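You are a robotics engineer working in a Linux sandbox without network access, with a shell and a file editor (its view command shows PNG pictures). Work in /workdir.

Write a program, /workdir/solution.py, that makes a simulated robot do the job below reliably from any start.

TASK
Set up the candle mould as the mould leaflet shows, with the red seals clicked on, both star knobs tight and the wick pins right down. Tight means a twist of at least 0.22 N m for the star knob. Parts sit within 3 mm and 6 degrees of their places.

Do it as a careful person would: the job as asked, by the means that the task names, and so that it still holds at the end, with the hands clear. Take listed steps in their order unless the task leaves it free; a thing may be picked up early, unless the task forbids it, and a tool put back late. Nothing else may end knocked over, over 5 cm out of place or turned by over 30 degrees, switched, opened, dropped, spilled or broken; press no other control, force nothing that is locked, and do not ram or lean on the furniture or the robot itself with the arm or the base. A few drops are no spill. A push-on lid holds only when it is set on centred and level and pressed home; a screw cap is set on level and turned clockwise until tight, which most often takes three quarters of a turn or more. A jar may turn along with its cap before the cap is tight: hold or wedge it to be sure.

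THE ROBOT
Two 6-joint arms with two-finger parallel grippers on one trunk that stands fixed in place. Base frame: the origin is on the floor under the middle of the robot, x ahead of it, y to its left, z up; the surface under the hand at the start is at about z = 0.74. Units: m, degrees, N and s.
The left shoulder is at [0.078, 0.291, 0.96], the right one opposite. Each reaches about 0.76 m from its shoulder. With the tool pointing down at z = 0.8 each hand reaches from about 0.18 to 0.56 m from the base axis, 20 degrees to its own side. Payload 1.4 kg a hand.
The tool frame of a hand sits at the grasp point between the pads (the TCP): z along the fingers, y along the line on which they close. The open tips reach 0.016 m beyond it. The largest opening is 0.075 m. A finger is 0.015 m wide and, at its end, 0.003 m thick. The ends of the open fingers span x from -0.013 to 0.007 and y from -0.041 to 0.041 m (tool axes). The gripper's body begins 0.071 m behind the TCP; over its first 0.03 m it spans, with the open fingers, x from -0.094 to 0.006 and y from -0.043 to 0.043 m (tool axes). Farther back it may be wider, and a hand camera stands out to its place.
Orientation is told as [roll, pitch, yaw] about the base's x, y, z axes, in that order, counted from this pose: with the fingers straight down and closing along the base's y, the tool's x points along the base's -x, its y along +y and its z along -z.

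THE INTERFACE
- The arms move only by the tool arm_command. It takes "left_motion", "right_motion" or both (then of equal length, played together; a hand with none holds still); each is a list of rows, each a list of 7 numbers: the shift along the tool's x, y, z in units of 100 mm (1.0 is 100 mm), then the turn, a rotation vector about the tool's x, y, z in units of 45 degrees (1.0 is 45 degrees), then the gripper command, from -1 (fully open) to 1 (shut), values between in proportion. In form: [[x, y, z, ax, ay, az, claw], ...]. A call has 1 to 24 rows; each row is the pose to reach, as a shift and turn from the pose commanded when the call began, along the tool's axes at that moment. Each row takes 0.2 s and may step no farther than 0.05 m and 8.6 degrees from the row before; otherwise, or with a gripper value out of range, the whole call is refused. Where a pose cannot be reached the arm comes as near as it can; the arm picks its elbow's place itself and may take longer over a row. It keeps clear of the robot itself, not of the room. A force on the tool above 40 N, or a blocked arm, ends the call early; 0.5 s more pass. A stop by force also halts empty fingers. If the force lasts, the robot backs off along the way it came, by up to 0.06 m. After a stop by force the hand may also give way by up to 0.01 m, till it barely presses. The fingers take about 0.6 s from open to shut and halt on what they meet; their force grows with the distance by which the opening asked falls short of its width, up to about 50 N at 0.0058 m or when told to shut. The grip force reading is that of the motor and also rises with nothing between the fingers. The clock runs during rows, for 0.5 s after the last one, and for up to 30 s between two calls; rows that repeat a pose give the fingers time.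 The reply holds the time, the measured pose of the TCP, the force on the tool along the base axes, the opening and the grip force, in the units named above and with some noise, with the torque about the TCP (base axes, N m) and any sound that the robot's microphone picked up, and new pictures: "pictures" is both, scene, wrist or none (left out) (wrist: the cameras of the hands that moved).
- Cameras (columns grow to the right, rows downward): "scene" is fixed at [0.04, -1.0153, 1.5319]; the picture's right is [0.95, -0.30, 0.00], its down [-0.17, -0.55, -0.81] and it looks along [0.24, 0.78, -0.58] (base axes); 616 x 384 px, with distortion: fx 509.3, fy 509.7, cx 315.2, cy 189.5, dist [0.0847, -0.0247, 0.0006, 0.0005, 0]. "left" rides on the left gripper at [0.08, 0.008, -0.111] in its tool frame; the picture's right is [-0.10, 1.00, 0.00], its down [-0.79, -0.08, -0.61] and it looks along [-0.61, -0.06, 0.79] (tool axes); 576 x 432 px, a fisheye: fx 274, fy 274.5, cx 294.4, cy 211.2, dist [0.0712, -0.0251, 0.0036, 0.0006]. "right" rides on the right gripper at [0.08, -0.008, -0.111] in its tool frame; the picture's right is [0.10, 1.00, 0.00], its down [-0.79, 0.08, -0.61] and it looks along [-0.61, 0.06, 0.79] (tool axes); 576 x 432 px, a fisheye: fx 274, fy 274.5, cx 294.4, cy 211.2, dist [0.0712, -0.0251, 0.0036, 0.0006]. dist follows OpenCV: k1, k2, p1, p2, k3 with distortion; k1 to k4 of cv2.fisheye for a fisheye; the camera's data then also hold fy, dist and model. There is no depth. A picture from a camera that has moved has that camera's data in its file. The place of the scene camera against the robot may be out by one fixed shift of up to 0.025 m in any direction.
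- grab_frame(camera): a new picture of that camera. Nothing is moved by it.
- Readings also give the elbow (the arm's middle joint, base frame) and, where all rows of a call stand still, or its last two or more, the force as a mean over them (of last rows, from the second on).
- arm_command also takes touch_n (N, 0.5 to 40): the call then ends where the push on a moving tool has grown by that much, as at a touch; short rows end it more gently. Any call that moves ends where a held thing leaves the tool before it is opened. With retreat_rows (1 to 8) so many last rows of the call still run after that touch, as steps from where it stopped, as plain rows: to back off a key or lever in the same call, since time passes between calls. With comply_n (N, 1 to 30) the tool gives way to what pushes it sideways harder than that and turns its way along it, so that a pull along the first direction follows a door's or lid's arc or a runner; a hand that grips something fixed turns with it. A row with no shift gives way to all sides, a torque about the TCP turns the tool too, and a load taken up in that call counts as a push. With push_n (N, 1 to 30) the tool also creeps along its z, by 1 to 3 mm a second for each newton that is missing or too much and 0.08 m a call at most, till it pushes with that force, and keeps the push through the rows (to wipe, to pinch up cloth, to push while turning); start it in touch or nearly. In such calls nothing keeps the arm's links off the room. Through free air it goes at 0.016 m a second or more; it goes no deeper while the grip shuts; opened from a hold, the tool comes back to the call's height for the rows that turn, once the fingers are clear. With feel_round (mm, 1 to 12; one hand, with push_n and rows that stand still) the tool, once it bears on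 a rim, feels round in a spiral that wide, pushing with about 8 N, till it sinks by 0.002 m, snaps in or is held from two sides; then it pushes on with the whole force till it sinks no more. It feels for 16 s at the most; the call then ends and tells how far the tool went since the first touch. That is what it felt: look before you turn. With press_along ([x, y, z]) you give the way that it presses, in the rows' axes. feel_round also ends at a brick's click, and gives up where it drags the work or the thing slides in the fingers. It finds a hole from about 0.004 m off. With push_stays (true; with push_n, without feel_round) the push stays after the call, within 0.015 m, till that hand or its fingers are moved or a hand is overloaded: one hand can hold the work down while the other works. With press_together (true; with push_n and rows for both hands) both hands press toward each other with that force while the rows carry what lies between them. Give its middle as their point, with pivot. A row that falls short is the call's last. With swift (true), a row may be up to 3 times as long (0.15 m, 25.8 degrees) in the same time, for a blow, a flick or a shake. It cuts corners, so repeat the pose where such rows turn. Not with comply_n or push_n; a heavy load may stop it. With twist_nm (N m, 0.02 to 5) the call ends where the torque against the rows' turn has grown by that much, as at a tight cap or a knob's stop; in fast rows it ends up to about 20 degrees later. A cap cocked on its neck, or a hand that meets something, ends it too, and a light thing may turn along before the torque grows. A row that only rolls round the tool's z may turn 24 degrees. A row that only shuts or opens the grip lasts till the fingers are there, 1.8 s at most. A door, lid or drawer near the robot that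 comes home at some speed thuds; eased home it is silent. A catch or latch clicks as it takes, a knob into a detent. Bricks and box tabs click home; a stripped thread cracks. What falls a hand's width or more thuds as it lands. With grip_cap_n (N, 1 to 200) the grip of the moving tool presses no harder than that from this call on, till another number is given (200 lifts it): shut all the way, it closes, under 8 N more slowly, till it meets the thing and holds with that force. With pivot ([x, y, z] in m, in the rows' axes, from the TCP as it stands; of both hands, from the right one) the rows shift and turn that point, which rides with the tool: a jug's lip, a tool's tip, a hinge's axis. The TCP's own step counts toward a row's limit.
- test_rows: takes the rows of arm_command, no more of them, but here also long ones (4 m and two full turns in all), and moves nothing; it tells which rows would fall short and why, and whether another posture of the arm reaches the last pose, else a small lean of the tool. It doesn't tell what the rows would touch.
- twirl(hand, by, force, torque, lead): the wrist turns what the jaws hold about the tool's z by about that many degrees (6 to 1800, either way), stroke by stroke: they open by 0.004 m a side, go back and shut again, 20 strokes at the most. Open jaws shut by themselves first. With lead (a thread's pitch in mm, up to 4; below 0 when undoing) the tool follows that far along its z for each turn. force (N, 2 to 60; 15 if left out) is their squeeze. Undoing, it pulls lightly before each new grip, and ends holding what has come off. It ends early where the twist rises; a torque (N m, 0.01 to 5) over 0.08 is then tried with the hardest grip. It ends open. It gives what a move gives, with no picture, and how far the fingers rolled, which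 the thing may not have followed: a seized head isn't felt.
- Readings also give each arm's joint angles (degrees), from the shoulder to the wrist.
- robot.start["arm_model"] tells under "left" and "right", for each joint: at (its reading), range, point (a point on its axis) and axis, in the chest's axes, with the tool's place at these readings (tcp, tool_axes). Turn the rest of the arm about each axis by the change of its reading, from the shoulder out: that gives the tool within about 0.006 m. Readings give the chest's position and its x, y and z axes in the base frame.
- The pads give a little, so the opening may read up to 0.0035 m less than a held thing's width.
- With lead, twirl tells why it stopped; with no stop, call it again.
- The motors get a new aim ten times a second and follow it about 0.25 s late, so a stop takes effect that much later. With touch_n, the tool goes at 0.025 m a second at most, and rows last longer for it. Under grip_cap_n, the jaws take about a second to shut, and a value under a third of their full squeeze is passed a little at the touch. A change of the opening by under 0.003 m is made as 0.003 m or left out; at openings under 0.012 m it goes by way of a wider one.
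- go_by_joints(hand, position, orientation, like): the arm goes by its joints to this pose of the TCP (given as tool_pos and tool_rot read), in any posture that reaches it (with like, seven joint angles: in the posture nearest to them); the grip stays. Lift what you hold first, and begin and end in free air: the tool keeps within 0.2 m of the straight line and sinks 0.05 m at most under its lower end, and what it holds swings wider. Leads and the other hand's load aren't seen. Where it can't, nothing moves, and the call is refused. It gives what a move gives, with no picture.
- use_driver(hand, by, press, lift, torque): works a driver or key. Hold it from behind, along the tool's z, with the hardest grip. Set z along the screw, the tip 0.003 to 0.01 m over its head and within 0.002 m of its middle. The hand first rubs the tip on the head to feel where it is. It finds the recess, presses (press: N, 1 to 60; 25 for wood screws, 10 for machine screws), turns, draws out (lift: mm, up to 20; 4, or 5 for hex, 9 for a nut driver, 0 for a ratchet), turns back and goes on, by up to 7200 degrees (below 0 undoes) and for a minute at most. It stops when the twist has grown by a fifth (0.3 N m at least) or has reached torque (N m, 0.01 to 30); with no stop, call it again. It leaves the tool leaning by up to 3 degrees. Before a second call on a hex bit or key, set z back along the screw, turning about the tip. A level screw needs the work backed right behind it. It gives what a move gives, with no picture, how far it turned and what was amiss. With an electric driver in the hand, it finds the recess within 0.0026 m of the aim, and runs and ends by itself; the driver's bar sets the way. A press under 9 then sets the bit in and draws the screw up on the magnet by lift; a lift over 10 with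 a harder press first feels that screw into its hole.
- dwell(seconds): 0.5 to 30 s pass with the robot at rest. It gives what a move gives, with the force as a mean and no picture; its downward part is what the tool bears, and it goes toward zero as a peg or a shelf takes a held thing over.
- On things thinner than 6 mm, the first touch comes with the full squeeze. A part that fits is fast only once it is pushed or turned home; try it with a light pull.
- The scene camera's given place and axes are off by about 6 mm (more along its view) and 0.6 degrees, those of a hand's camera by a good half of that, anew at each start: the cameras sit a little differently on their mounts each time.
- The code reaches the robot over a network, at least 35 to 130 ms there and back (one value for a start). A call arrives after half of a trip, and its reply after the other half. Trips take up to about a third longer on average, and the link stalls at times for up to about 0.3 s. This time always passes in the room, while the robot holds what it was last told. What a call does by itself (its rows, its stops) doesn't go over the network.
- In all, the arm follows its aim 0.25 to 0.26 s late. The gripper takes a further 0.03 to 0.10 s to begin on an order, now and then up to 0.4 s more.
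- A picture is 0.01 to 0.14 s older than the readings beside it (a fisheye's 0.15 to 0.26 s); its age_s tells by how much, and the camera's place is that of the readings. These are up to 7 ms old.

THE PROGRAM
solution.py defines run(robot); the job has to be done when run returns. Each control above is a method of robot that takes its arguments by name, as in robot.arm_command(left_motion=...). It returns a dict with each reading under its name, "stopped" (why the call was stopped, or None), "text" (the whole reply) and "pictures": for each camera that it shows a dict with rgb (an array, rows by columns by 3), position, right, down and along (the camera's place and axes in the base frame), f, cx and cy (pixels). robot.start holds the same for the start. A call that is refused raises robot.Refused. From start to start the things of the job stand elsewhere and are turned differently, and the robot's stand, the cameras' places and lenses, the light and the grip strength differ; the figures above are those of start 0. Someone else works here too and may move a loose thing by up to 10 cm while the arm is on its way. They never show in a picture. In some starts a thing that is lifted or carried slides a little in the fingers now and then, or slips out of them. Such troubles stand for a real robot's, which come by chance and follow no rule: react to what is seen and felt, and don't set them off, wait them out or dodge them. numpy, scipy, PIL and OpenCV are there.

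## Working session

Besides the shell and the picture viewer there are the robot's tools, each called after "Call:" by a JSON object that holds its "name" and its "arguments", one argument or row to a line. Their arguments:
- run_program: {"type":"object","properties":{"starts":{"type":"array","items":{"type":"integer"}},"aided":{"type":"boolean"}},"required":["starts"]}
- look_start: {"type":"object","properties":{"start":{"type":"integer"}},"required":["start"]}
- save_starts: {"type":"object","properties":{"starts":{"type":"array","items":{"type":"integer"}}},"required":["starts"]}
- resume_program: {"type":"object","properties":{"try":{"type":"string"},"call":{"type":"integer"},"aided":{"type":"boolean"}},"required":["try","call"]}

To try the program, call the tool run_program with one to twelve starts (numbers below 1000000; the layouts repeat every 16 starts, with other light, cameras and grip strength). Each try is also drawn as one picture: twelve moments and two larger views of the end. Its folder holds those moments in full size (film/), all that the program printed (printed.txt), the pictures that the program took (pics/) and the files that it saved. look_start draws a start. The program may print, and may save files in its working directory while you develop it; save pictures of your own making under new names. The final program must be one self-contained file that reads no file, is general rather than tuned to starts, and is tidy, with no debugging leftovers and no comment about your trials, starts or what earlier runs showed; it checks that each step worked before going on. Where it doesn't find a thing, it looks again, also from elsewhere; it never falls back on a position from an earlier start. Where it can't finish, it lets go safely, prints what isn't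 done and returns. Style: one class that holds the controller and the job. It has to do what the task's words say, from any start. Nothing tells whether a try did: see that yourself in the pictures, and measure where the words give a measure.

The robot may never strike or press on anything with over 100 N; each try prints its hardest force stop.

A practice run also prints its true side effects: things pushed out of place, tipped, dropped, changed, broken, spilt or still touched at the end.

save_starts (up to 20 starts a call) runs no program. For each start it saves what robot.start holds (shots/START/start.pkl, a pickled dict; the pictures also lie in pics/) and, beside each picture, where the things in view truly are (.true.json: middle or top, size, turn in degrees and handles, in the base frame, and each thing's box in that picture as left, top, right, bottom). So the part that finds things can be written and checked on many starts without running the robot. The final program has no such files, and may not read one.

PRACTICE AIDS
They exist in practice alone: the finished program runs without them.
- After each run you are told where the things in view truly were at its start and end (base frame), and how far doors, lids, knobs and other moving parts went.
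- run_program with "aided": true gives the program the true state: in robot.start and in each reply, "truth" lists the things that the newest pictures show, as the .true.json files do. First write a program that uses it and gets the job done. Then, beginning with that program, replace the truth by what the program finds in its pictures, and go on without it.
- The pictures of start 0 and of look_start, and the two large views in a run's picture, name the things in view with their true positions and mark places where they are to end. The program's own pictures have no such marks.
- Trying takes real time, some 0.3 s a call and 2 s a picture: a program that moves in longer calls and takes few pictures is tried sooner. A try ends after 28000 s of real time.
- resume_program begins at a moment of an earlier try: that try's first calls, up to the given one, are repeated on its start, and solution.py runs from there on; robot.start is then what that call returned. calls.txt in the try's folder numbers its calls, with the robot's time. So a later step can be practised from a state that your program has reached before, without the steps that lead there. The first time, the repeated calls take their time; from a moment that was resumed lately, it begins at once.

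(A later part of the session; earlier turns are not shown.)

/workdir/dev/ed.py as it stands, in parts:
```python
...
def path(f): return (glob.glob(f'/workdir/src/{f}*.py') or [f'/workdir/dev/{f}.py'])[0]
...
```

View /workdir/v/s107.png

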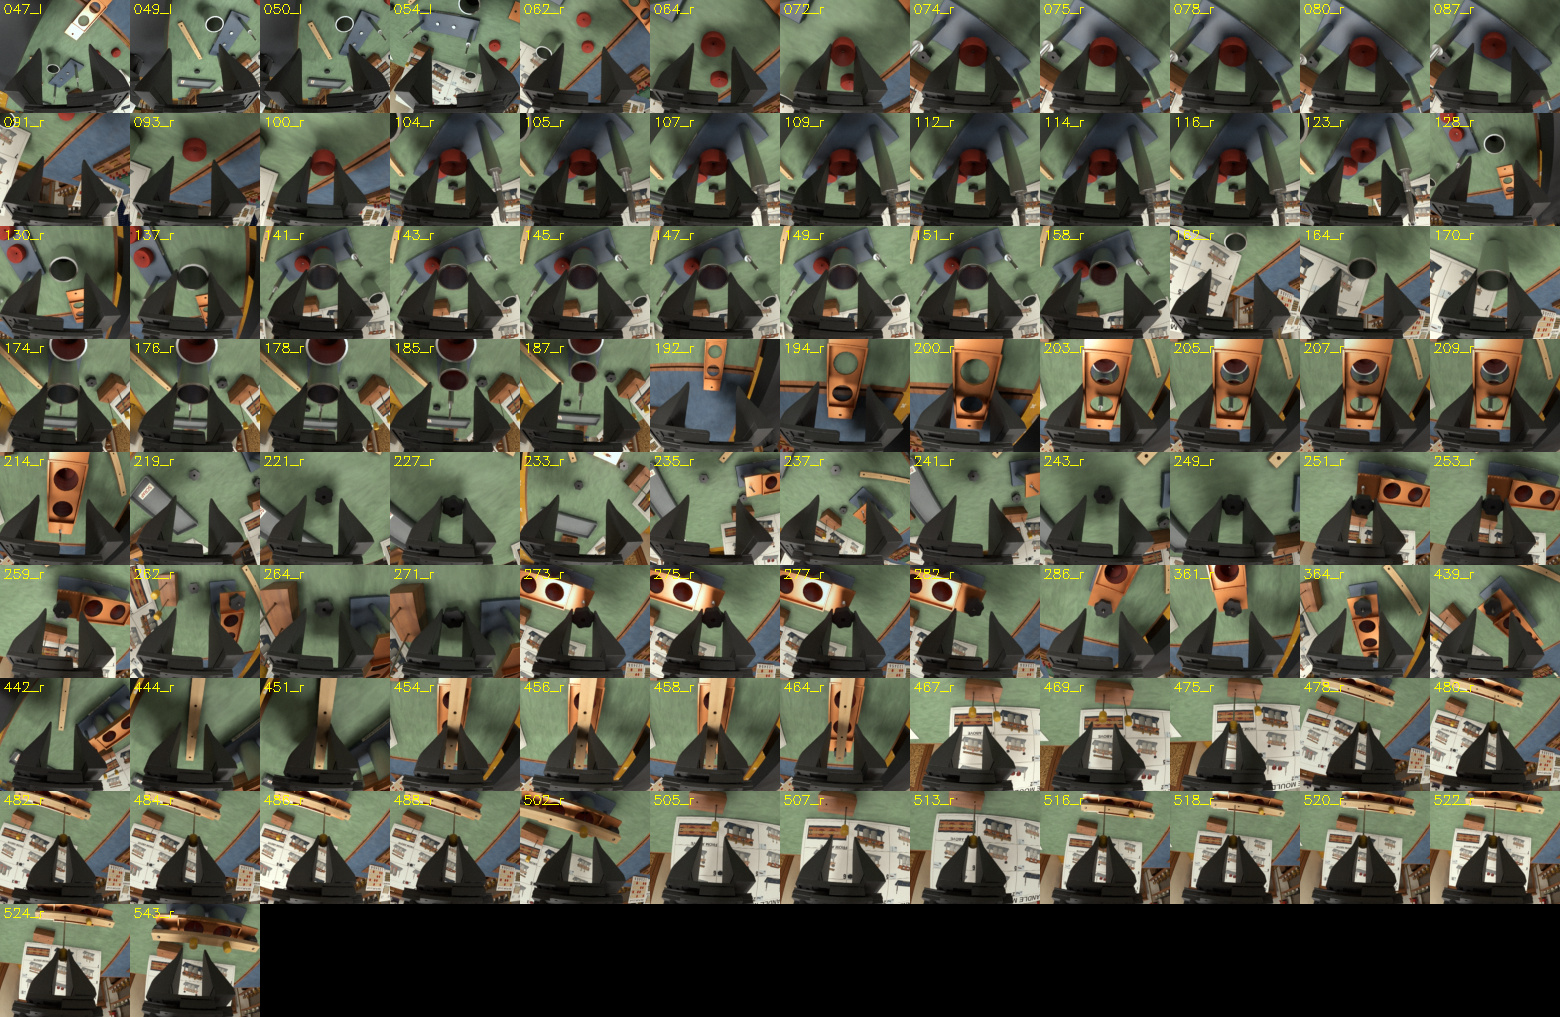

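View /workdir/v/s108.png

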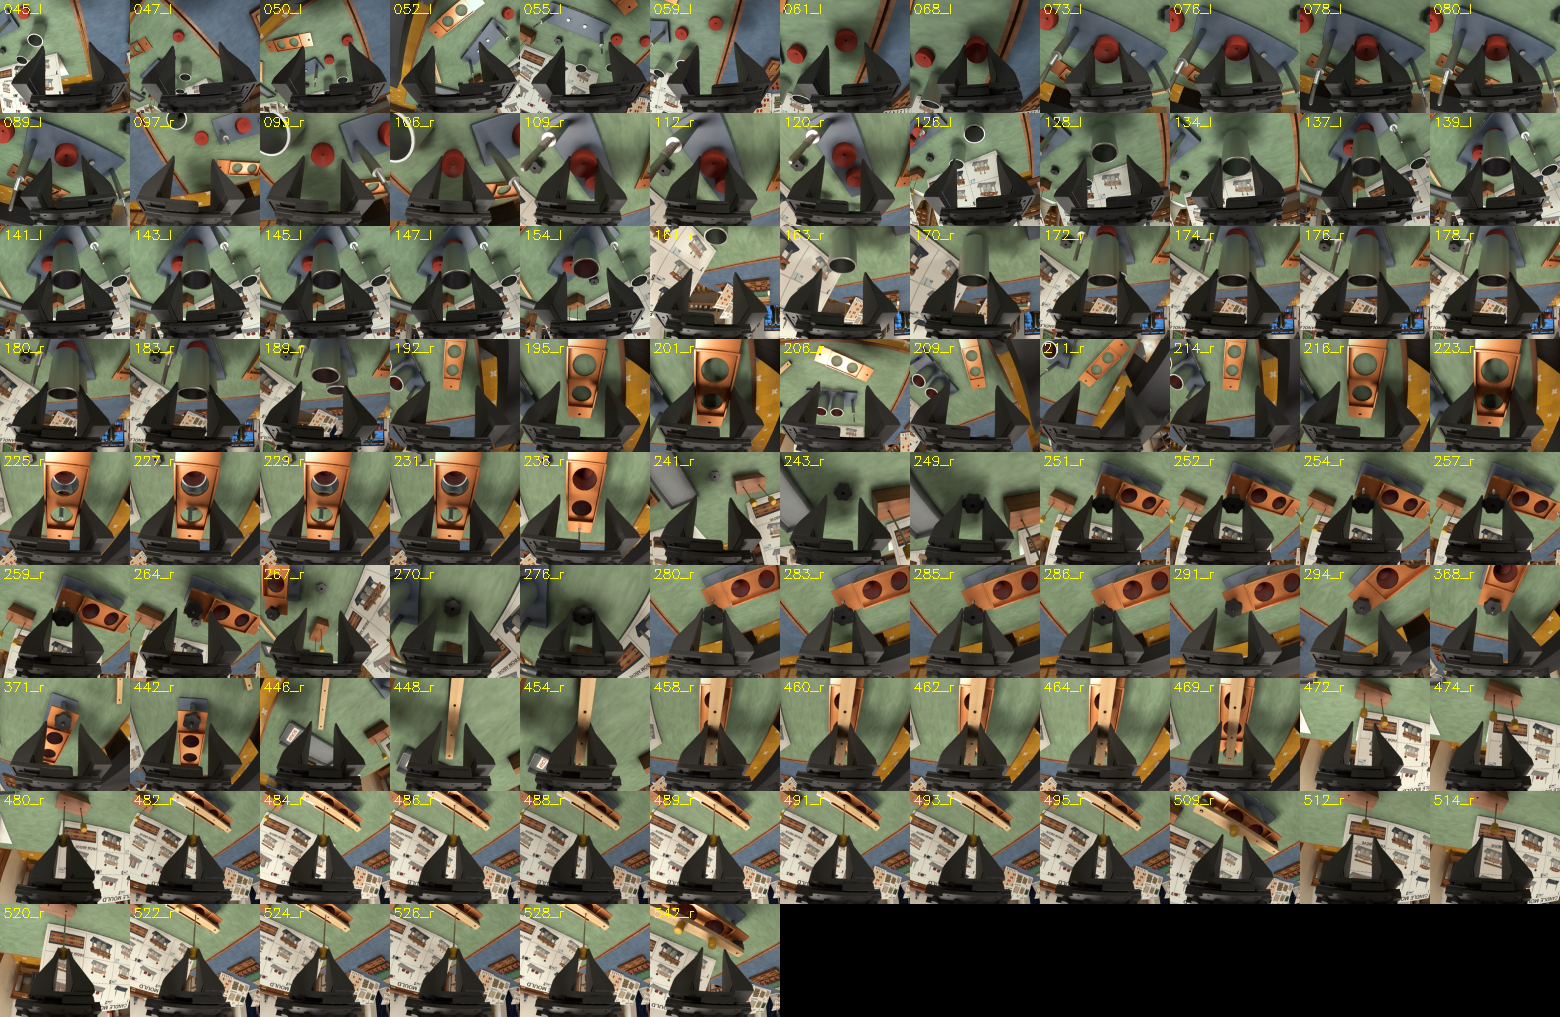

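View /workdir/v/s110.png

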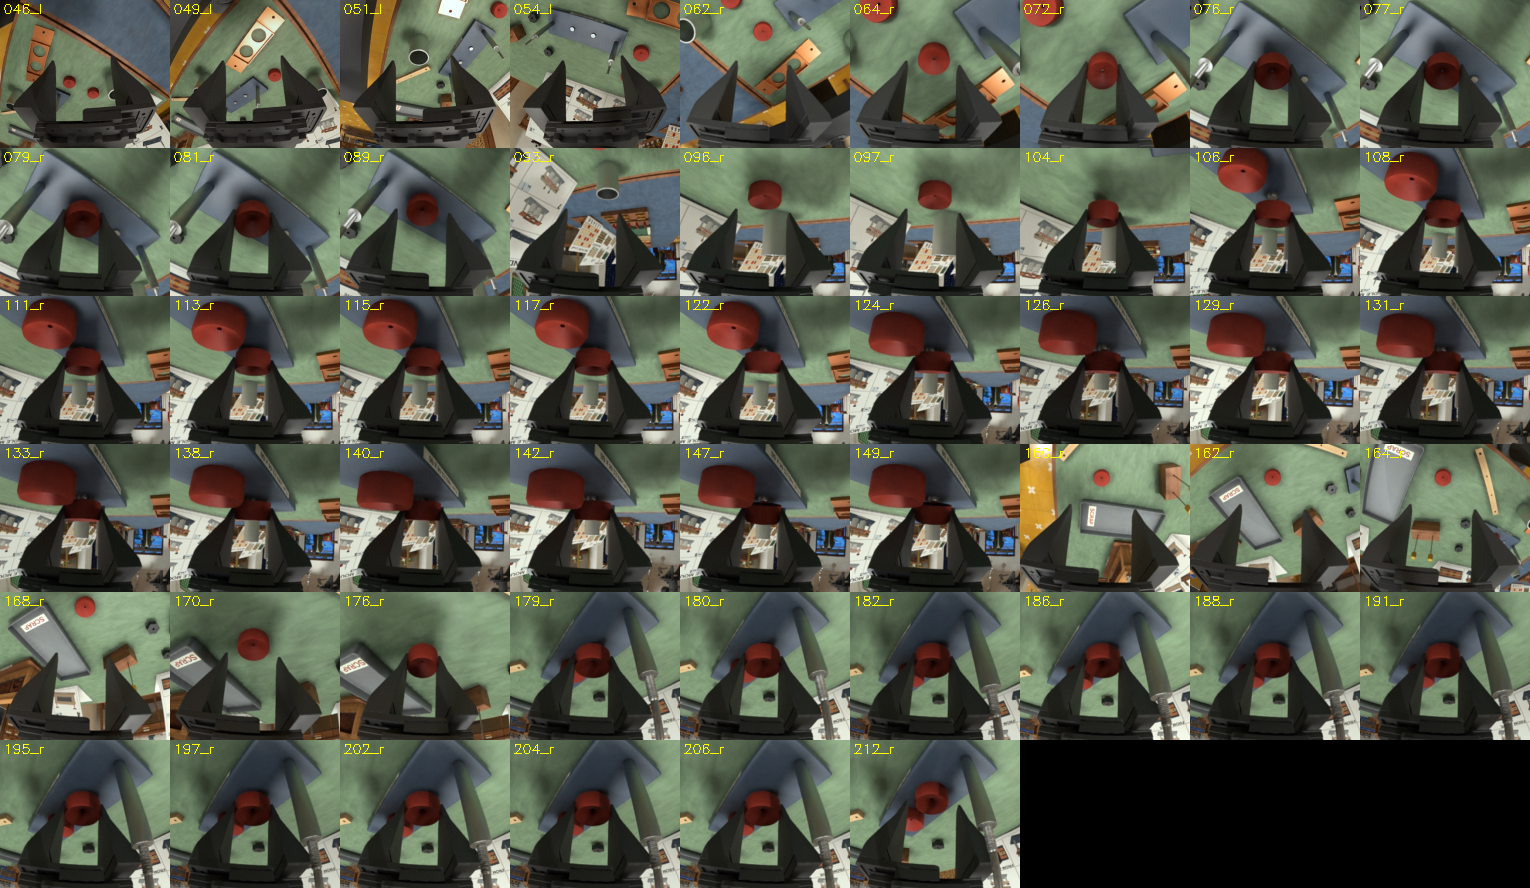

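```bash
cd /workdir; grep -n "tighten" dev/harness.py | head -3; f=runs/034_start81/log.txt; n=$(grep -n "tighten" $f | head -1 | cut -d: -f1); sed -n "$((n-14)),$((n+22))p" $f | cut -c1-210
```

```text
96:    if _n in ('__init__', 'survey', 'plan', 'take', 'bring', 'release', 'seek', 'install', 'line_up', 'put_down', 'detour', 'review', 'thread', 'turn_over', 'right_pin', 'swivel', 'pick_fallen', 'landing', 'make_room') or _n.startswith(('fit_', 'tighten', 'recover', 'relay', 'check')): _wrap(_n)
#274 599s l arm_c23  [-3.5 90.3 124.7] [45 -5 0]  F [3 -2 0] [0.01 -0.01 -0.03] w51.9 0N  
#275 601s l arm_c2 {'grip_cap_n': 35} [-2.9 91.0 126.9] [45 -5 0]  F [1 -2 3] [0.25 0.06 0.03] w32.3 33N  
#276 606s l arm_c22 {'twist_nm': 0.2} [0.8 95.7 126.5] [-119 -5 0]  F [1 -2 3] [-0.19 -0.18 0.10] w32.3 33N  
#277 607s l arm_c2  [-0.2 96.5 125.0] [-120 -5 -0]  F [2 -2 0] [-0.01 -0.02 0.03] w52.4 0N  
#278 612s l arm_c23  [-2.8 90.2 124.2] [45 -5 0]  F [3 -3 1] [-0.02 -0.04 -0.01] w52.4 0N  
#279 614s l arm_c2 {'grip_cap_n': 35} [-2.6 91.2 125.5] [45 -5 -0]  F [-2 2 -0] [-0.03 -0.04 0.01] w32.9 32N  
#280 619s l arm_c22 {'twist_nm': 0.2} [0.6 95.4 125.4] [-120 -5 -0]  F [3 -3 2] [0.14 0.18 0.08] w32.9 32N  
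#281 620s l arm_c2  [0.2 96.1 124.6] [-120 -5 -0]  F [2 -1 -0] [-0.04 -0.02 0.06] w51.9 0N  
#282 625s l arm_c23  [-1.6 90.0 123.8] [45 -5 0]  F [2 -1 -0] [-0.04 0.00 -0.04] w51.9 0N  
#283 627s l arm_c2 {'grip_cap_n': 35} [-2.2 91.6 123.8] [45 -5 0]  F [-4 2 0] [-0.18 -0.15 0.04] w32.3 32N  
#284 629s l arm_c22 {'twist_nm': 0.2} [-2.8 92.5 123.9] [13 -5 0]  F [3 -2 2] [-0.03 0.05 -0.13] w32.3 32N stopped in row 6 (left hand): the torque grew by the amount asked; the commanded pose is now the measur
#285 630s l arm_c2  [-3.1 92.2 123.6] [13 -5 0]  F [2 -2 0] [0.00 0.00 0.00] w52.2 0N  
#286 632s l arm_c5  [-3.6 90.0 125.3] [45 -5 -0]  F [3 -2 1] [0.03 0.01 0.01] w52.2 0N  
#287 633s l arm_c2 {'grip_cap_n': 60} [-3.3 90.2 125.4] [46 -5 0]  F [-5 3 -1] [-0.30 -0.36 -0.02] w32.1 56N  
>> tighten left
#288 634s l arm_c2  [-3.4 90.0 125.7] [44 -5 0]  F [4 -3 1] [0.28 0.35 0.19] w32.1 56N  
#289 635s l arm_c2  [-3.0 89.5 125.6] [41 -5 0]  F [-2 1 -0] [-0.03 -0.01 0.37] w32.1 56N  
#290 636s l arm_c2  [-3.1 89.4 125.4] [37 -5 0]  F [-4 2 0] [-0.24 -0.08 0.45] w32.1 56N  
#291 637s l arm_c2  [-3.1 89.4 125.3] [34 -5 0]  F [-4 2 0] [-0.22 -0.06 0.50] w32.1 56N  
#292 638s l arm_c2  [-3.0 89.7 125.2] [34 -5 0]  F [-0 -0 -0] [-0.02 -0.01 -0.01] w51.9 0N  left hand out of reach, approached as far as the arm can: row 1 (row 1: the arm can't take that pose from this posture
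#293 640s l arm_c3  [-3.1 88.8 154.8] [37 -5 0]  F [-0 0 0] [-0.02 -0.05 -0.03] w51.9 0N  
>> check left star knob
#294 640s l arm_c1P  [-3.0 88.7 154.8] [37 -5 0]  F [-0 -0 -1] [-0.01 -0.03 -0.04] w51.9 0N  
   fit pouring plate v[294] s0.91/304 b-0.3 [2.1 0.6 93.6][0.1 0.1 -0.6] d [2.1 0.6 -0.9] [0.1 0.1 -0.6]
   fit pouring plate v[294] s0.92/303 b-0.3 [2.1 0.6 93.5][0.0 0.1 -0.7] d [2.1 0.6 -1.0] [0.0 0.1 -0.7]
   fit star knob v[294] s0.76/94 b-0.2 [-0.1 93.1 98.9][-0.4 -1.2 -12.9] d [-0.1 0.1 -1.4] [-0.6 -1.1 7.1]
   fit star knob v[294] s0.70/96 b-0.1 [-0.4 93.5 99.0][1.3 -0.1 -7.2] d [-0.4 0.5 -1.3] [1.3 -0.1 -7.2]
   fit star knob v[294] s0.22/96 b-0.1 [-0.1 93.0 98.7][-0.7 -0.6 20.6] d [-0.1 0.0 -1.6] [-0.6 -0.7 0.6]
>> fit_knob star knob
   SNAP 294
#295 646s l arm_c24  [-193.5 522.0 281.5] [48 -11 -1]  F [1 1 0] [0.03 0.04 0.00] w51.9 0N  
#296 648s l arm_c3  [-244.3 530.4 276.9] [49 -13 -0]  F [0 1 1] [-0.03 0.04 0.01] w51.9 0N  
#297 653s r arm_c24  [-2.0 -118.5 180.0] [98 -0 -1]  F [1 0 -0] [0.00 0.02 -0.01] w51.8 0N  
#298 654s r arm_c2  [0.5 -95.9 157.4] [105 -0 0]  F [-2 -1 1] [-0.04 0.05 -0.01] w51.8 0N  
#299 655s r arm_c2  [0.5 -95.8 156.9] [105 -0 0]  F [-1 -0 1] [0.02 0.04 -0.01] w51.8 0N  
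#300 656s r arm_c1P  [0.5 -95.8 156.9] [105 -0 0]  F [-1 0 -1] [-0.01 0.02 -0.01] w51.8 0N  
   fit pouring plate v[300] s0.94/179 b-0.2 [1.7 1.2 93.8][-0.0 -0.0 -0.6] d [1.7 1.2 -0.7] [-0.0 -0.0 -0.6]
```

Call:
{"name": "run_program", "arguments": {
  "starts": [112,113,114,115,116,117,118,119,120,121,122,123],
  "aided": false
}}

```text
start 112: the program ran to its end; ended at 1069 s after 512 calls; force stops 0; side effects: none; picture: runs/036_start112/film.png
truly, at the start (base frame, m): mould tube middle [0.54, -0.013, 0.78], turned -60.0 degrees; wick pin middle [0.506, -0.248, 0.811], turned -63.0 degrees; mould tube middle [0.541, -0.106, 0.78], turned -84.0 degrees; wick pin middle [0.525, -0.29, 0.811], turned -63.0 degrees; pouring plate middle [0.27, 0.066, 0.747], turned -79.0 degrees; wick bar middle [0.319, -0.181, 0.746], turned -111.0 degrees; mould seal middle [0.475, 0.108, 0.75], turned 161.0 degrees; star knob middle [0.431, -0.255, 0.75], turned -90.0 degrees; mould seal middle [0.377, 0.076, 0.75], turned 3.0 degrees; star knob middle [0.407, -0.376, 0.75], turned -54.0 degrees; scrap tray middle [0.42, -0.51, 0.752], turned -90.0 degrees; mould base middle [0.435, -0.075, 0.806], turned -90.0 degrees; pin block middle [0.515, -0.269, 0.762], turned -63.0 degrees; reed cap middle [0.46, -0.755, 0.863], turned -90.0 degrees; rusty reed middle [0.46, -0.755, 0.815], turned -90.0 degrees; loom beater middle [0.46, -0.755, 0.813], turned -90.0 degrees
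truly, at the end (base frame, m): mould tube middle [0.438, -0.045, 0.794], turned -79.0 degrees; wick pin middle [0.438, -0.043, 0.825], turned -46.0 degrees; mould tube middle [0.436, -0.104, 0.794], turned -180.0 degrees; wick pin middle [0.437, -0.104, 0.825], turned -46.0 degrees; pouring plate middle [0.436, -0.075, 0.842], turned -91.0 degrees; wick bar middle [0.438, -0.074, 0.866], turned -91.0 degrees; mould seal middle [0.438, -0.044, 0.764], turned -45.0 degrees; star knob middle [0.439, 0.019, 0.85], turned -95.0 degrees; mould seal middle [0.436, -0.104, 0.764], turned 62.0 degrees; star knob middle [0.435, -0.167, 0.85], turned -64.0 degrees; wing nut middle [0.46, -0.626, 0.885], turned -90.0 degrees; scrap tray middle [0.42, -0.51, 0.752], turned -90.0 degrees; brass link middle [0.513, 0.463, 0.76], turned -90.0 degrees; brass link middle [0.513, 0.507, 0.76], turned -90.0 degrees; reed cap middle [0.46, -0.755, 0.863], turned -90.0 degrees; rusty reed middle [0.46, -0.755, 0.815], turned -90.0 degrees
Trying again: the seal is not where it was.
The candle mould is set up.

start 113: the program ran to its end; ended at 1066 s after 529 calls; force stops 0; side effects: none; picture: runs/036_start113/film.png
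truly, at the start (base frame, m): mould tube middle [0.508, 0.141, 0.78], turned -80.0 degrees; wick pin middle [0.536, -0.234, 0.811], turned -98.0 degrees; mould tube middle [0.597, 0.113, 0.78], turned 69.0 degrees; wick pin middle [0.527, -0.28, 0.811], turned -98.0 degrees; pouring plate middle [0.318, -0.189, 0.747], turned -102.0 degrees; wick bar middle [0.603, -0.272, 0.746], turned -85.0 degrees; mould seal middle [0.319, 0.172, 0.75], turned 55.0 degrees; star knob middle [0.42, -0.274, 0.75], turned -122.0 degrees; mould seal middle [0.517, 0.065, 0.75], turned 89.0 degrees; star knob middle [0.357, -0.351, 0.75], turned -121.0 degrees; wing nut middle [0.46, -0.626, 0.885], turned -90.0 degrees; scrap tray middle [0.42, -0.51, 0.752], turned -90.0 degrees; mould base middle [0.435, -0.075, 0.806], turned -90.0 degrees; reed cap middle [0.46, -0.755, 0.863], turned -90.0 degrees; brass link middle [0.513, 0.463, 0.76], turned -90.0 degrees; pin block middle [0.531, -0.257, 0.762], turned -98.0 degrees
truly, at the end (base frame, m): mould tube middle [0.437, -0.045, 0.794], turned -148.0 degrees; wick pin middle [0.437, -0.044, 0.825], turned -76.0 degrees; mould tube middle [0.436, -0.105, 0.794], turned 30.0 degrees; wick pin middle [0.436, -0.104, 0.825], turned -75.0 degrees; pouring plate middle [0.437, -0.075, 0.842], turned -91.0 degrees; wick bar middle [0.437, -0.074, 0.866], turned 89.0 degrees; star knob middle [0.435, -0.168, 0.85], turned 14.0 degrees; mould seal middle [0.436, -0.045, 0.764], turned 73.0 degrees; star knob middle [0.437, 0.018, 0.85], turned 162.0 degrees; scrap tray middle [0.42, -0.51, 0.752], turned -90.0 degrees; brass link middle [0.513, 0.463, 0.76], turned -90.0 degrees; brass link middle [0.513, 0.507, 0.76], turned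 -90.0 degrees; reed cap middle [0.46, -0.755, 0.863], turned -90.0 degrees; rusty reed middle [0.46, -0.755, 0.815], turned -90.0 degrees
Trying again: the left arm did not arrive: stopped in row 24 (left hand): the held thing left the tool; the commanded pose is now the measured one.
The candle mould is set up.

start 114: the program ran to its end; ended at 1098 s after 571 calls; force stops 0; side effects: none; picture: runs/036_start114/film.png
truly, at the start (base frame, m): mould tube middle [0.506, 0.086, 0.78], turned -56.0 degrees; wick pin middle [0.478, -0.271, 0.811], turned -108.0 degrees; mould tube middle [0.549, -0.036, 0.78], turned 71.0 degrees; wick pin middle [0.462, -0.315, 0.811], turned -108.0 degrees; pouring plate middle [0.231, 0.041, 0.747], turned -79.0 degrees; wick bar middle [0.209, -0.28, 0.746], turned 92.0 degrees; mould seal middle [0.476, 0.196, 0.75], turned -110.0 degrees; star knob middle [0.494, -0.108, 0.75], turned 10.0 degrees; mould seal middle [0.365, 0.117, 0.75], turned -167.0 degrees; star knob middle [0.364, -0.36, 0.75], turned 14.0 degrees; mould base middle [0.385, -0.075, 0.806], turned -90.0 degrees; pin block middle [0.47, -0.293, 0.762], turned -108.0 degrees; brass link middle [0.463, 0.463, 0.76], turned -90.0 degrees; brass link middle [0.535, 0.463, 0.76], turned -90.0 degrees; brass link middle [0.463, 0.507, 0.76], turned -90.0 degrees; link block middle [0.535, 0.485, 0.751], turned -90.0 degrees
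truly, at the end (base frame, m): mould tube middle [0.384, -0.044, 0.794], turned 98.0 degrees; wick pin middle [0.385, -0.044, 0.825], turned -61.0 degrees; mould tube middle [0.385, -0.104, 0.794], turned 100.0 degrees; pouring plate middle [0.384, -0.075, 0.842], turned -90.0 degrees; wick bar middle [0.385, -0.074, 0.866], turned 90.0 degrees; star knob middle [0.384, 0.018, 0.85], turned 23.0 degrees; star knob middle [0.385, -0.168, 0.85], turned 32.0 degrees; wing nut middle [0.41, -0.626, 0.885], turned -90.0 degrees; scrap tray middle [0.37, -0.51, 0.752], turned -90.0 degrees; brass link middle [0.463, 0.463, 0.76], turned -90.0 degrees; brass link middle [0.463, 0.507, 0.76], turned -90.0 degrees; reed cap middle [0.41, -0.755, 0.863], turned -90.0 degrees; pin block middle [0.47, -0.292, 0.762], turned -108.0 degrees; rusty reed middle [0.41, -0.755, 0.815], turned -90.0 degrees; link block middle [0.535, 0.485, 0.751], turned -90.0 degrees; loom beater middle [0.41, -0.755, 0.813], turned -90.0 degrees
Trying again: the right arm did not arrive: stopped in row 12 (right hand): the held thing left the tool; the commanded pose is now the measured one.
The candle mould is set up.

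start 115: the program ran to its end; ended at 1256 s after 634 calls; force stops 0; side effects: none; picture: runs/036_start115/film.png
truly, at the start (base frame, m): mould tube middle [0.438, 0.16, 0.78], turned 17.0 degrees; wick pin middle [0.488, -0.239, 0.811], turned -89.0 degrees; mould tube middle [0.529, -0.045, 0.78], turned 10.0 degrees; wick pin middle [0.487, -0.286, 0.811], turned -89.0 degrees; pouring plate middle [0.253, 0.071, 0.747], turned 116.0 degrees; wick bar middle [0.263, -0.37, 0.746], turned -141.0 degrees; mould seal middle [0.445, 0.044, 0.75], turned 82.0 degrees; star knob middle [0.41, -0.317, 0.75], turned -94.0 degrees; mould seal middle [0.373, 0.053, 0.75], turned -85.0 degrees; star knob middle [0.556, -0.415, 0.75], turned -11.0 degrees; mould base middle [0.385, -0.125, 0.806], turned -90.0 degrees; pin block middle [0.488, -0.262, 0.762], turned -89.0 degrees; brass link middle [0.463, 0.413, 0.76], turned -90.0 degrees; brass link middle [0.463, 0.457, 0.76], turned -90.0 degrees; brass link middle [0.535, 0.413, 0.76], turned -90.0 degrees; link block middle [0.535, 0.435, 0.751], turned -90.0 degrees
truly, at the end (base frame, m): mould tube middle [0.384, -0.095, 0.794], turned -97.0 degrees; wick pin middle [0.385, -0.095, 0.825], turned -62.0 degrees; mould tube middle [0.385, -0.155, 0.794], turned 46.0 degrees; wick pin middle [0.384, -0.155, 0.825], turned -59.0 degrees; pouring plate middle [0.384, -0.125, 0.842], turned 90.0 degrees; wick bar middle [0.385, -0.125, 0.866], turned -90.0 degrees; mould seal middle [0.385, -0.095, 0.764], turned -8.0 degrees; star knob middle [0.385, -0.218, 0.85], turned 2.0 degrees; mould seal middle [0.385, -0.155, 0.764], turned 170.0 degrees; star knob middle [0.385,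 -0.032, 0.85], turned 46.0 degrees; wing nut middle [0.41, -0.676, 0.885], turned -90.0 degrees; scrap tray middle [0.37, -0.56, 0.752], turned -90.0 degrees; brass link middle [0.463, 0.457, 0.76], turned -90.0 degrees; brass link middle [0.463, 0.413, 0.76], turned -90.0 degrees; brass link middle [0.535, 0.457, 0.76], turned -90.0 degrees; brass link middle [0.535, 0.413, 0.76], turned -90.0 degrees
Trying again: the left arm did not arrive: stopped in row 8 (left hand): the held thing left the tool; the commanded pose is now the measured one.
Trying again: the seal does not show in the fingers.
Trying again: the seal has turned in the fingers.
Trying again: the tube is not where it was.
The candle mould is set up.

start 116: the program ran to its end; ended at 1001 s after 491 calls; force stops 0; side effects: none; picture: runs/036_start116/film.png
truly, at the start (base frame, m): mould tube middle [0.561, -0.182, 0.78], turned -97.0 degrees; wick pin middle [0.559, -0.444, 0.811], turned -87.0 degrees; mould tube middle [0.306, -0.283, 0.78], turned -37.0 degrees; wick pin middle [0.56, -0.491, 0.811], turned -87.0 degrees; pouring plate middle [0.302, -0.091, 0.747], turned -90.0 degrees; wick bar middle [0.319, -0.452, 0.746], turned 84.0 degrees; mould seal middle [0.418, 0.042, 0.75], turned 39.0 degrees; star knob middle [0.548, -0.348, 0.75], turned -112.0 degrees; mould seal middle [0.532, -0.07, 0.75], turned 79.0 degrees; star knob middle [0.373, -0.453, 0.75], turned -95.0 degrees; mould base middle [0.435, -0.225, 0.806], turned -90.0 degrees; scrap tray middle [0.42, -0.66, 0.752], turned -90.0 degrees; wing nut middle [0.46, -0.776, 0.885], turned -90.0 degrees; brass link middle [0.513, 0.313, 0.76], turned -90.0 degrees; pin block middle [0.56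, -0.467, 0.762], turned -87.0 degrees
truly, at the end (base frame, m): mould tube middle [0.436, -0.195, 0.794], turned 86.0 degrees; wick pin middle [0.435, -0.194, 0.825], turned -60.0 degrees; mould tube middle [0.435, -0.255, 0.794], turned -42.0 degrees; wick pin middle [0.435, -0.254, 0.825], turned -44.0 degrees; pouring plate middle [0.435, -0.226, 0.842], turned -90.0 degrees; wick bar middle [0.435, -0.224, 0.866], turned -90.0 degrees; mould seal middle [0.435, -0.255, 0.764], turned -64.0 degrees; star knob middle [0.435, -0.132, 0.85], turned -132.0 degrees; mould seal middle [0.435, -0.195, 0.764], turned 19.0 degrees; star knob middle [0.435, -0.318, 0.85], turned -101.0 degrees; scrap tray middle [0.42, -0.66, 0.752], turned -90.0 degrees; brass link middle [0.513, 0.357, 0.76], turned -90.0 degrees; brass link middle [0.513, 0.313, 0.76], turned -90.0 degrees; mould base middle [0.435, -0.225, 0.806], turned -90.0 degrees; wing nut middle [0.46, -0.776, 0.885], turned -90.0 degrees; pin block middle [0.561, -0.467, 0.762], turned -86.0 degrees
The candle mould is set up.

start 117: the program ran to its end; ended at 990 s after 465 calls; force stops 0; side effects: none; picture: runs/036_start117/film.png
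truly, at the start (base frame, m): mould tube middle [0.554, 0.018, 0.78], turned 177.0 degrees; wick pin middle [0.563, -0.378, 0.811], turned -91.0 degrees; mould tube middle [0.551, -0.169, 0.78], turned -17.0 degrees; wick pin middle [0.56, -0.425, 0.811], turned -91.0 degrees; pouring plate middle [0.3, -0.059, 0.747], turned 60.0 degrees; wick bar middle [0.325, -0.332, 0.746], turned -94.0 degrees; mould seal middle [0.305, 0.095, 0.75], turned -57.0 degrees; star knob middle [0.543, -0.311, 0.75], turned -68.0 degrees; mould seal middle [0.451, -0.001, 0.75], turned -95.0 degrees; star knob middle [0.417, -0.431, 0.75], turned 174.0 degrees; mould base middle [0.435, -0.175, 0.806], turned -90.0 degrees; pin block middle [0.562, -0.401, 0.762], turned -92.0 degrees; brass link middle [0.513, 0.363, 0.76], turned -90.0 degrees
truly, at the end (base frame, m): mould tube middle [0.435, -0.145, 0.794], turned 144.0 degrees; wick pin middle [0.434, -0.205, 0.825], turned -62.0 degrees; mould tube middle [0.434, -0.206, 0.794], turned 105.0 degrees; wick pin middle [0.434, -0.145, 0.825], turned -61.0 degrees; pouring plate middle [0.434, -0.175, 0.842], turned 90.0 degrees; wick bar middle [0.434, -0.174, 0.866], turned 90.0 degrees; star knob middle [0.435, -0.082, 0.85], turned -13.0 degrees; star knob middle [0.435, -0.268, 0.85], turned -164.0 degrees; scrap tray middle [0.42, -0.61, 0.752], turned -90.0 degrees; wing nut middle [0.46, -0.726, 0.885], turned -90.0 degrees
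The candle mould is set up.

start 118: the program ran to its end; ended at 959 s after 468 calls; force stops 0; side effects: none; picture: runs/036_start118/film.png
truly, at the start (base frame, m): mould tube middle [0.521, 0.03, 0.78], turned -89.0 degrees; wick pin middle [0.579, -0.158, 0.811], turned -90.0 degrees; mould tube middle [0.594, 0.116, 0.78], turned -38.0 degrees; wick pin middle [0.577, -0.205, 0.811], turned -90.0 degrees; pouring plate middle [0.267, 0.143, 0.747], turned 93.0 degrees; wick bar middle [0.399, -0.393, 0.746], turned -12.0 degrees; mould seal middle [0.48, 0.219, 0.75], turned -70.0 degrees; star knob middle [0.446, -0.237, 0.75], turned -106.0 degrees; mould seal middle [0.389, 0.124, 0.75], turned 86.0 degrees; star knob middle [0.334, -0.186, 0.75], turned -127.0 degrees; scrap tray middle [0.42, -0.51, 0.752], turned -90.0 degrees; wing nut middle [0.46, -0.626, 0.885], turned -90.0 degrees; brass link middle [0.513, 0.463, 0.76], turned -90.0 degrees; mould base middle [0.435, -0.075, 0.806], turned -90.0 degrees; reed cap middle [0.46, -0.755, 0.863], turned -90.0 degrees; rusty reed middle [0.46, -0.755, 0.815], turned -90.0 degrees
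truly, at the end (base frame, m): mould tube middle [0.435, -0.045, 0.794], turned -96.0 degrees; wick pin middle [0.435, -0.044, 0.825], turned -78.0 degrees; mould tube middle [0.435, -0.105, 0.794], turned -92.0 degrees; wick pin middle [0.436, -0.104, 0.825], turned -73.0 degrees; pouring plate middle [0.435, -0.075, 0.842], turned 90.0 degrees; wick bar middle [0.435, -0.074, 0.866], turned 90.0 degrees; mould seal middle [0.435, -0.045, 0.764], turned 141.0 degrees; star knob middle [0.435, -0.168, 0.85], turned -72.0 degrees; mould seal middle [0.435, -0.105, 0.764], turned 87.0 degrees; star knob middle [0.435, 0.018, 0.85], turned 154.0 degrees; wing nut middle [0.46, -0.626, 0.885], turned -90.0 degrees; scrap tray middle [0.42, -0.51, 0.752], turned -90.0 degrees; brass link middle [0.513, 0.463, 0.76], turned -90.0 degrees; brass link middle [0.513, 0.507, 0.76], turned -90.0 degrees; reed cap middle [0.46, -0.755, 0.863], turned -90.0 degrees; rusty reed middle [0.46, -0.755, 0.815], turned -90.0 degrees
The candle mould is set up.

start 119: the program ran to its end; ended at 1016 s after 513 calls; force stops 0; side effects: none; picture: runs/036_start119/film.png
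truly, at the start (base frame, m): mould tube middle [0.616, -0.061, 0.78], turned 150.0 degrees; wick pin middle [0.616, -0.236, 0.811], turned -117.0 degrees; mould tube middle [0.395, -0.118, 0.78], turned 119.0 degrees; wick pin middle [0.594, -0.277, 0.811], turned -117.0 degrees; pouring plate middle [0.311, -0.037, 0.747], turned -92.0 degrees; wick bar middle [0.399, -0.302, 0.746], turned 119.0 degrees; mould seal middle [0.567, 0.156, 0.75], turned -179.0 degrees; star knob middle [0.529, -0.24, 0.75], turned -94.0 degrees; mould seal middle [0.482, 0.096, 0.75], turned -143.0 degrees; star knob middle [0.525, -0.335, 0.75], turned -67.0 degrees; wing nut middle [0.51, -0.626, 0.885], turned -90.0 degrees; scrap tray middle [0.47, -0.51, 0.752], turned -90.0 degrees; reed cap middle [0.51, -0.755, 0.863], turned -90.0 degrees; mould base middle [0.485, -0.075, 0.806], turned -90.0 degrees; rusty reed middle [0.51, -0.755, 0.815], turned -90.0 degrees; loom beater middle [0.51, -0.755, 0.813], turned -90.0 degrees
truly, at the end (base frame, m): mould tube middle [0.485, -0.045, 0.794], turned 166.0 degrees; wick pin middle [0.485, -0.044, 0.825], turned -92.0 degrees; mould tube middle [0.485, -0.106, 0.794], turned -171.0 degrees; wick pin middle [0.485, -0.104, 0.825], turned -74.0 degrees; pouring plate middle [0.484, -0.075, 0.842], turned -90.0 degrees; wick bar middle [0.485, -0.074, 0.866], turned -90.0 degrees; star knob middle [0.485, 0.018, 0.85], turned -148.0 degrees; star knob middle [0.485, -0.168, 0.85], turned -47.0 degrees; wing nut middle [0.51, -0.626, 0.885], turned -90.0 degrees; scrap tray middle [0.47, -0.51, 0.752], turned -90.0 degrees; brass link middle [0.563, 0.463, 0.76], turned -90.0 degrees; brass link middle [0.563, 0.507, 0.76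], turned -90.0 degrees; reed cap middle [0.51, -0.755, 0.863], turned -90.0 degrees
Trying again: the right arm did not arrive: stopped in row 6 (right hand): the held thing left the tool; the commanded pose is now the measured one.
The candle mould is set up.

start 120: the program ran to its end; ended at 971 s after 457 calls; force stops 0; side effects: none; picture: runs/036_start120/film.png
truly, at the start (base frame, m): mould tube middle [0.479, 0.095, 0.78], turned 162.0 degrees; wick pin middle [0.51, -0.295, 0.811], turned -81.0 degrees; mould tube middle [0.482, -0.069, 0.78], turned 22.0 degrees; wick pin middle [0.515, -0.341, 0.811], turned -81.0 degrees; pouring plate middle [0.298, 0.194, 0.747], turned 95.0 degrees; wick bar middle [0.257, -0.216, 0.746], turned -108.0 degrees; mould seal middle [0.393, 0.054, 0.75], turned 99.0 degrees; star knob middle [0.472, -0.19, 0.75], turned -99.0 degrees; mould seal middle [0.287, -0.057, 0.75], turned -22.0 degrees; star knob middle [0.434, -0.325, 0.75], turned -92.0 degrees; scrap tray middle [0.37, -0.56, 0.752], turned -90.0 degrees; wing nut middle [0.41, -0.676, 0.885], turned -90.0 degrees; pin block middle [0.512, -0.318, 0.762], turned -81.0 degrees; mould base middle [0.385, -0.125, 0.806], turned -90.0 degrees; brass link middle [0.463, 0.413, 0.76], turned -90.0 degrees; reed cap middle [0.41, -0.805, 0.863], turned -90.0 degrees
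truly, at the end (base frame, m): mould tube middle [0.385, -0.095, 0.794], turned 112.0 degrees; wick pin middle [0.385, -0.095, 0.825], turned -44.0 degrees; mould tube middle [0.384, -0.155, 0.794], turned 100.0 degrees; wick pin middle [0.384, -0.155, 0.825], turned -45.0 degrees; pouring plate middle [0.384, -0.125, 0.842], turned 90.0 degrees; wick bar middle [0.384, -0.125, 0.866], turned -91.0 degrees; mould seal middle [0.384, -0.155, 0.764], turned 127.0 degrees; star knob middle [0.384, -0.032, 0.85], turned -104.0 degrees; mould seal middle [0.384, -0.095, 0.764], turned -112.0 degrees; star knob middle [0.384, -0.218, 0.85], turned -9.0 degrees; wing nut middle [0.41, -0.676, 0.885], turned -90.0 degrees; scrap tray middle [0.37, -0.56, 0.752], turned -90.0 degrees; brass link middle [0.463, 0.457, 0.76], turned -90.0 degrees; brass link middle [0.463, 0.413, 0.76], turned -90.0 degrees; brass link middle [0.535, 0.457, 0.76], turned -90.0 degrees; brass link middle [0.535, 0.413, 0.76], turned -90.0 degrees
The candle mould is set up.

start 121: the program ran to its end; ended at 962 s after 468 calls; force stops 0; side effects: none; picture: runs/036_start121/film.png
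truly, at the start (base frame, m): mould tube middle [0.536, 0.156, 0.78], turned -94.0 degrees; wick pin middle [0.573, -0.237, 0.811], turned -102.0 degrees; mould tube middle [0.543, -0.092, 0.78], turned -104.0 degrees; wick pin middle [0.561, -0.282, 0.811], turned -102.0 degrees; pouring plate middle [0.294, -0.249, 0.747], turned 91.0 degrees; wick bar middle [0.303, 0.011, 0.746], turned 81.0 degrees; mould seal middle [0.439, 0.165, 0.75], turned -102.0 degrees; star knob middle [0.364, -0.234, 0.75], turned -92.0 degrees; mould seal middle [0.52, 0.026, 0.75], turned -93.0 degrees; star knob middle [0.467, -0.294, 0.75], turned -112.0 degrees; wing nut middle [0.46, -0.626, 0.885], turned -90.0 degrees; scrap tray middle [0.42, -0.51, 0.752], turned -90.0 degrees; mould base middle [0.435, -0.075, 0.806], turned -90.0 degrees; reed cap middle [0.46, -0.755, 0.863], turned -90.0 degrees; rusty reed middle [0.46, -0.755, 0.815], turned -90.0 degrees; loom beater middle [0.46, -0.755, 0.813], turned -90.0 degrees
truly, at the end (base frame, m): mould tube middle [0.435, -0.045, 0.794], turned -143.0 degrees; wick pin middle [0.435, -0.044, 0.825], turned -80.0 degrees; mould tube middle [0.434, -0.105, 0.794], turned -26.0 degrees; wick pin middle [0.435, -0.104, 0.825], turned -72.0 degrees; pouring plate middle [0.434, -0.075, 0.842], turned 90.0 degrees; wick bar middle [0.435, -0.074, 0.866], turned 90.0 degrees; star knob middle [0.434, 0.018, 0.85], turned -55.0 degrees; mould seal middle [0.435, -0.105, 0.764], turned -18.0 degrees; star knob middle [0.435, -0.168, 0.85], turned -58.0 degrees; wing nut middle [0.46, -0.626, 0.885], turned -90.0 degrees; scrap tray middle [0.42, -0.51, 0.752], turned -90.0 degrees; brass link middle [0.513, 0.463, 0.76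], turned -90.0 degrees; brass link middle [0.513, 0.507, 0.76], turned -90.0 degrees; reed cap middle [0.46, -0.755, 0.863], turned -90.0 degrees; rusty reed middle [0.46, -0.755, 0.815], turned -90.0 degrees
The candle mould is set up.

start 122: the program ran to its end; ended at 1073 s after 562 calls; force stops 1, the hardest at 40 N; side effects: none; picture: runs/036_start122/film.png
truly, at the start (base frame, m): mould tube middle [0.603, -0.068, 0.78], turned 105.0 degrees; wick pin middle [0.597, -0.386, 0.811], turned -90.0 degrees; mould tube middle [0.624, -0.173, 0.78], turned -151.0 degrees; wick pin middle [0.595, -0.433, 0.811], turned -90.0 degrees; pouring plate middle [0.307, -0.086, 0.747], turned 89.0 degrees; wick bar middle [0.386, -0.151, 0.746], turned 88.0 degrees; mould seal middle [0.446, 0.053, 0.75], turned -107.0 degrees; star knob middle [0.416, -0.43, 0.75], turned -89.0 degrees; mould seal middle [0.485, -0.043, 0.75], turned -29.0 degrees; star knob middle [0.496, -0.429, 0.75], turned -96.0 degrees; scrap tray middle [0.47, -0.66, 0.752], turned -90.0 degrees; wing nut middle [0.51, -0.776, 0.885], turned -90.0 degrees; pin block middle [0.596, -0.41, 0.762], turned -90.0 degrees; mould base middle [0.485, -0.225, 0.806], turned -90.0 degrees; brass link middle [0.563, 0.313, 0.76], turned -90.0 degrees
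truly, at the end (base frame, m): mould tube middle [0.485, -0.195, 0.794], turned 45.0 degrees; wick pin middle [0.485, -0.194, 0.825], turned -64.0 degrees; mould tube middle [0.485, -0.255, 0.794], turned -120.0 degrees; wick pin middle [0.486, -0.254, 0.825], turned -78.0 degrees; pouring plate middle [0.484, -0.225, 0.842], turned 90.0 degrees; wick bar middle [0.486, -0.224, 0.866], turned 90.0 degrees; mould seal middle [0.485, -0.255, 0.764], turned -91.0 degrees; star knob middle [0.485, -0.132, 0.85], turned 1.0 degrees; mould seal middle [0.485, -0.195, 0.764], turned 165.0 degrees; star knob middle [0.485, -0.318, 0.85], turned 5.0 degrees; scrap tray middle [0.47, -0.66, 0.752], turned -90.0 degrees; brass link middle [0.563, 0.357, 0.76], turned -90.0 degrees
Trying again: the right arm did not arrive: stopped in row 7 (right hand): the held thing left the tool; the commanded pose is now the measured one.
The candle mould is set up.

start 123: the program ran to its end; ended at 939 s after 479 calls; force stops 0; side effects: none; picture: runs/036_start123/film.png
truly, at the start (base frame, m): mould tube middle [0.284, -0.15, 0.78], turned 67.0 degrees; wick pin middle [0.546, -0.313, 0.811], turned -101.0 degrees; mould tube middle [0.546, -0.094, 0.78], turned -80.0 degrees; wick pin middle [0.536, -0.359, 0.811], turned -101.0 degrees; pouring plate middle [0.287, 0.075, 0.747], turned 88.0 degrees; wick bar middle [0.256, -0.29, 0.746], turned 126.0 degrees; mould seal middle [0.498, 0.027, 0.75], turned 16.0 degrees; star knob middle [0.471, -0.324, 0.75], turned -60.0 degrees; mould seal middle [0.425, -0.038, 0.75], turned -84.0 degrees; star knob middle [0.331, -0.488, 0.75], turned -103.0 degrees; scrap tray middle [0.37, -0.66, 0.752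], turned -90.0 degrees; wing nut middle [0.41, -0.776, 0.885], turned -90.0 degrees; mould base middle [0.385, -0.225, 0.806], turned -90.0 degrees; brass link middle [0.463, 0.313, 0.76], turned -90.0 degrees; pin block middle [0.541, -0.336, 0.762], turned -101.0 degrees; brass link middle [0.463, 0.357, 0.76], turned -90.0 degrees
truly, at the end (base frame, m): mould tube middle [0.385, -0.194, 0.794], turned -31.0 degrees; wick pin middle [0.385, -0.255, 0.825], turned -96.0 degrees; mould tube middle [0.385, -0.255, 0.794], turned -175.0 degrees; wick pin middle [0.385, -0.196, 0.825], turned -72.0 degrees; pouring plate middle [0.386, -0.226, 0.842], turned 90.0 degrees; wick bar middle [0.385, -0.225, 0.866], turned -90.0 degrees; mould seal middle [0.385, -0.195, 0.764], turned -73.0 degrees; star knob middle [0.385, -0.132, 0.85], turned -151.0 degrees; mould seal middle [0.385, -0.255, 0.764], turned -81.0 degrees; star knob middle [0.385, -0.318, 0.85], turned -88.0 degrees; brass link middle [0.463, 0.357, 0.76], turned -90.0 degrees; scrap tray middle [0.37, -0.66, 0.752], turned -90.0 degrees; brass link middle [0.463, 0.313, 0.76], turned -90.0 degrees; wing nut middle [0.41, -0.776, 0.885], turned -90.0 degrees; mould base middle [0.385, -0.225, 0.806], turned -90.0 degrees; peg block middle [0.535, 0.452, 0.751], turned -90.0 degrees
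The candle mould is set up.
```

```bash
cd /workdir; cat > /tmp/sheet.py <<'E'
import glob,os,sys
import numpy as np, cv2
def tiles(run,lo,hi,w):
    fs=[f for f in sorted(glob.glob(f'runs/{run}/pics/*.png')) if 'scene' not in f and lo<=int(os.path.basename(f)[:3])<=hi]
    t=[]
    for f in fs:
        im=cv2.resize(cv2.imread(f)[40:380,100:490],(w,int(w*340/390)),interpolation=cv2.INTER_AREA)
        cv2.putText(im,os.path.basename(f)[:5],(3,13),0,0.45,(0,255,255),1); t.append(im)
    return t
def sheet(t,out,cols):
    while len(t)%cols: t.append(t[0]*0)
    cv2.imwrite(out,np.vstack([np.hstack(t[i:i+cols]) for i in range(0,len(t),cols)]))
sheet(tiles('036_start114',55,999,120),'v/s114.png',13)
sheet(tiles('036_start122',55,999,120),'v/s122.png',13)
fs=[f for f in sorted(glob.glob('runs/036_start114/pics/*.png')) if 'scene' not in f]
end=cv2.imread(sorted(glob.glob('runs/036_start114/film/*.png'))[-1]); last=cv2.imread(fs[-1])
h=648
cv2.imwrite('v/e114.png',np.hstack([cv2.resize(x,(int(x.shape[1]*h/x.shape[0]),h),interpolation=cv2.INTER_CUBIC) for x in (last,end)]))
print(fs[-1])
E
python3 /tmp/sheet.py
```

```text
runs/036_start114/pics/622_right.png
```

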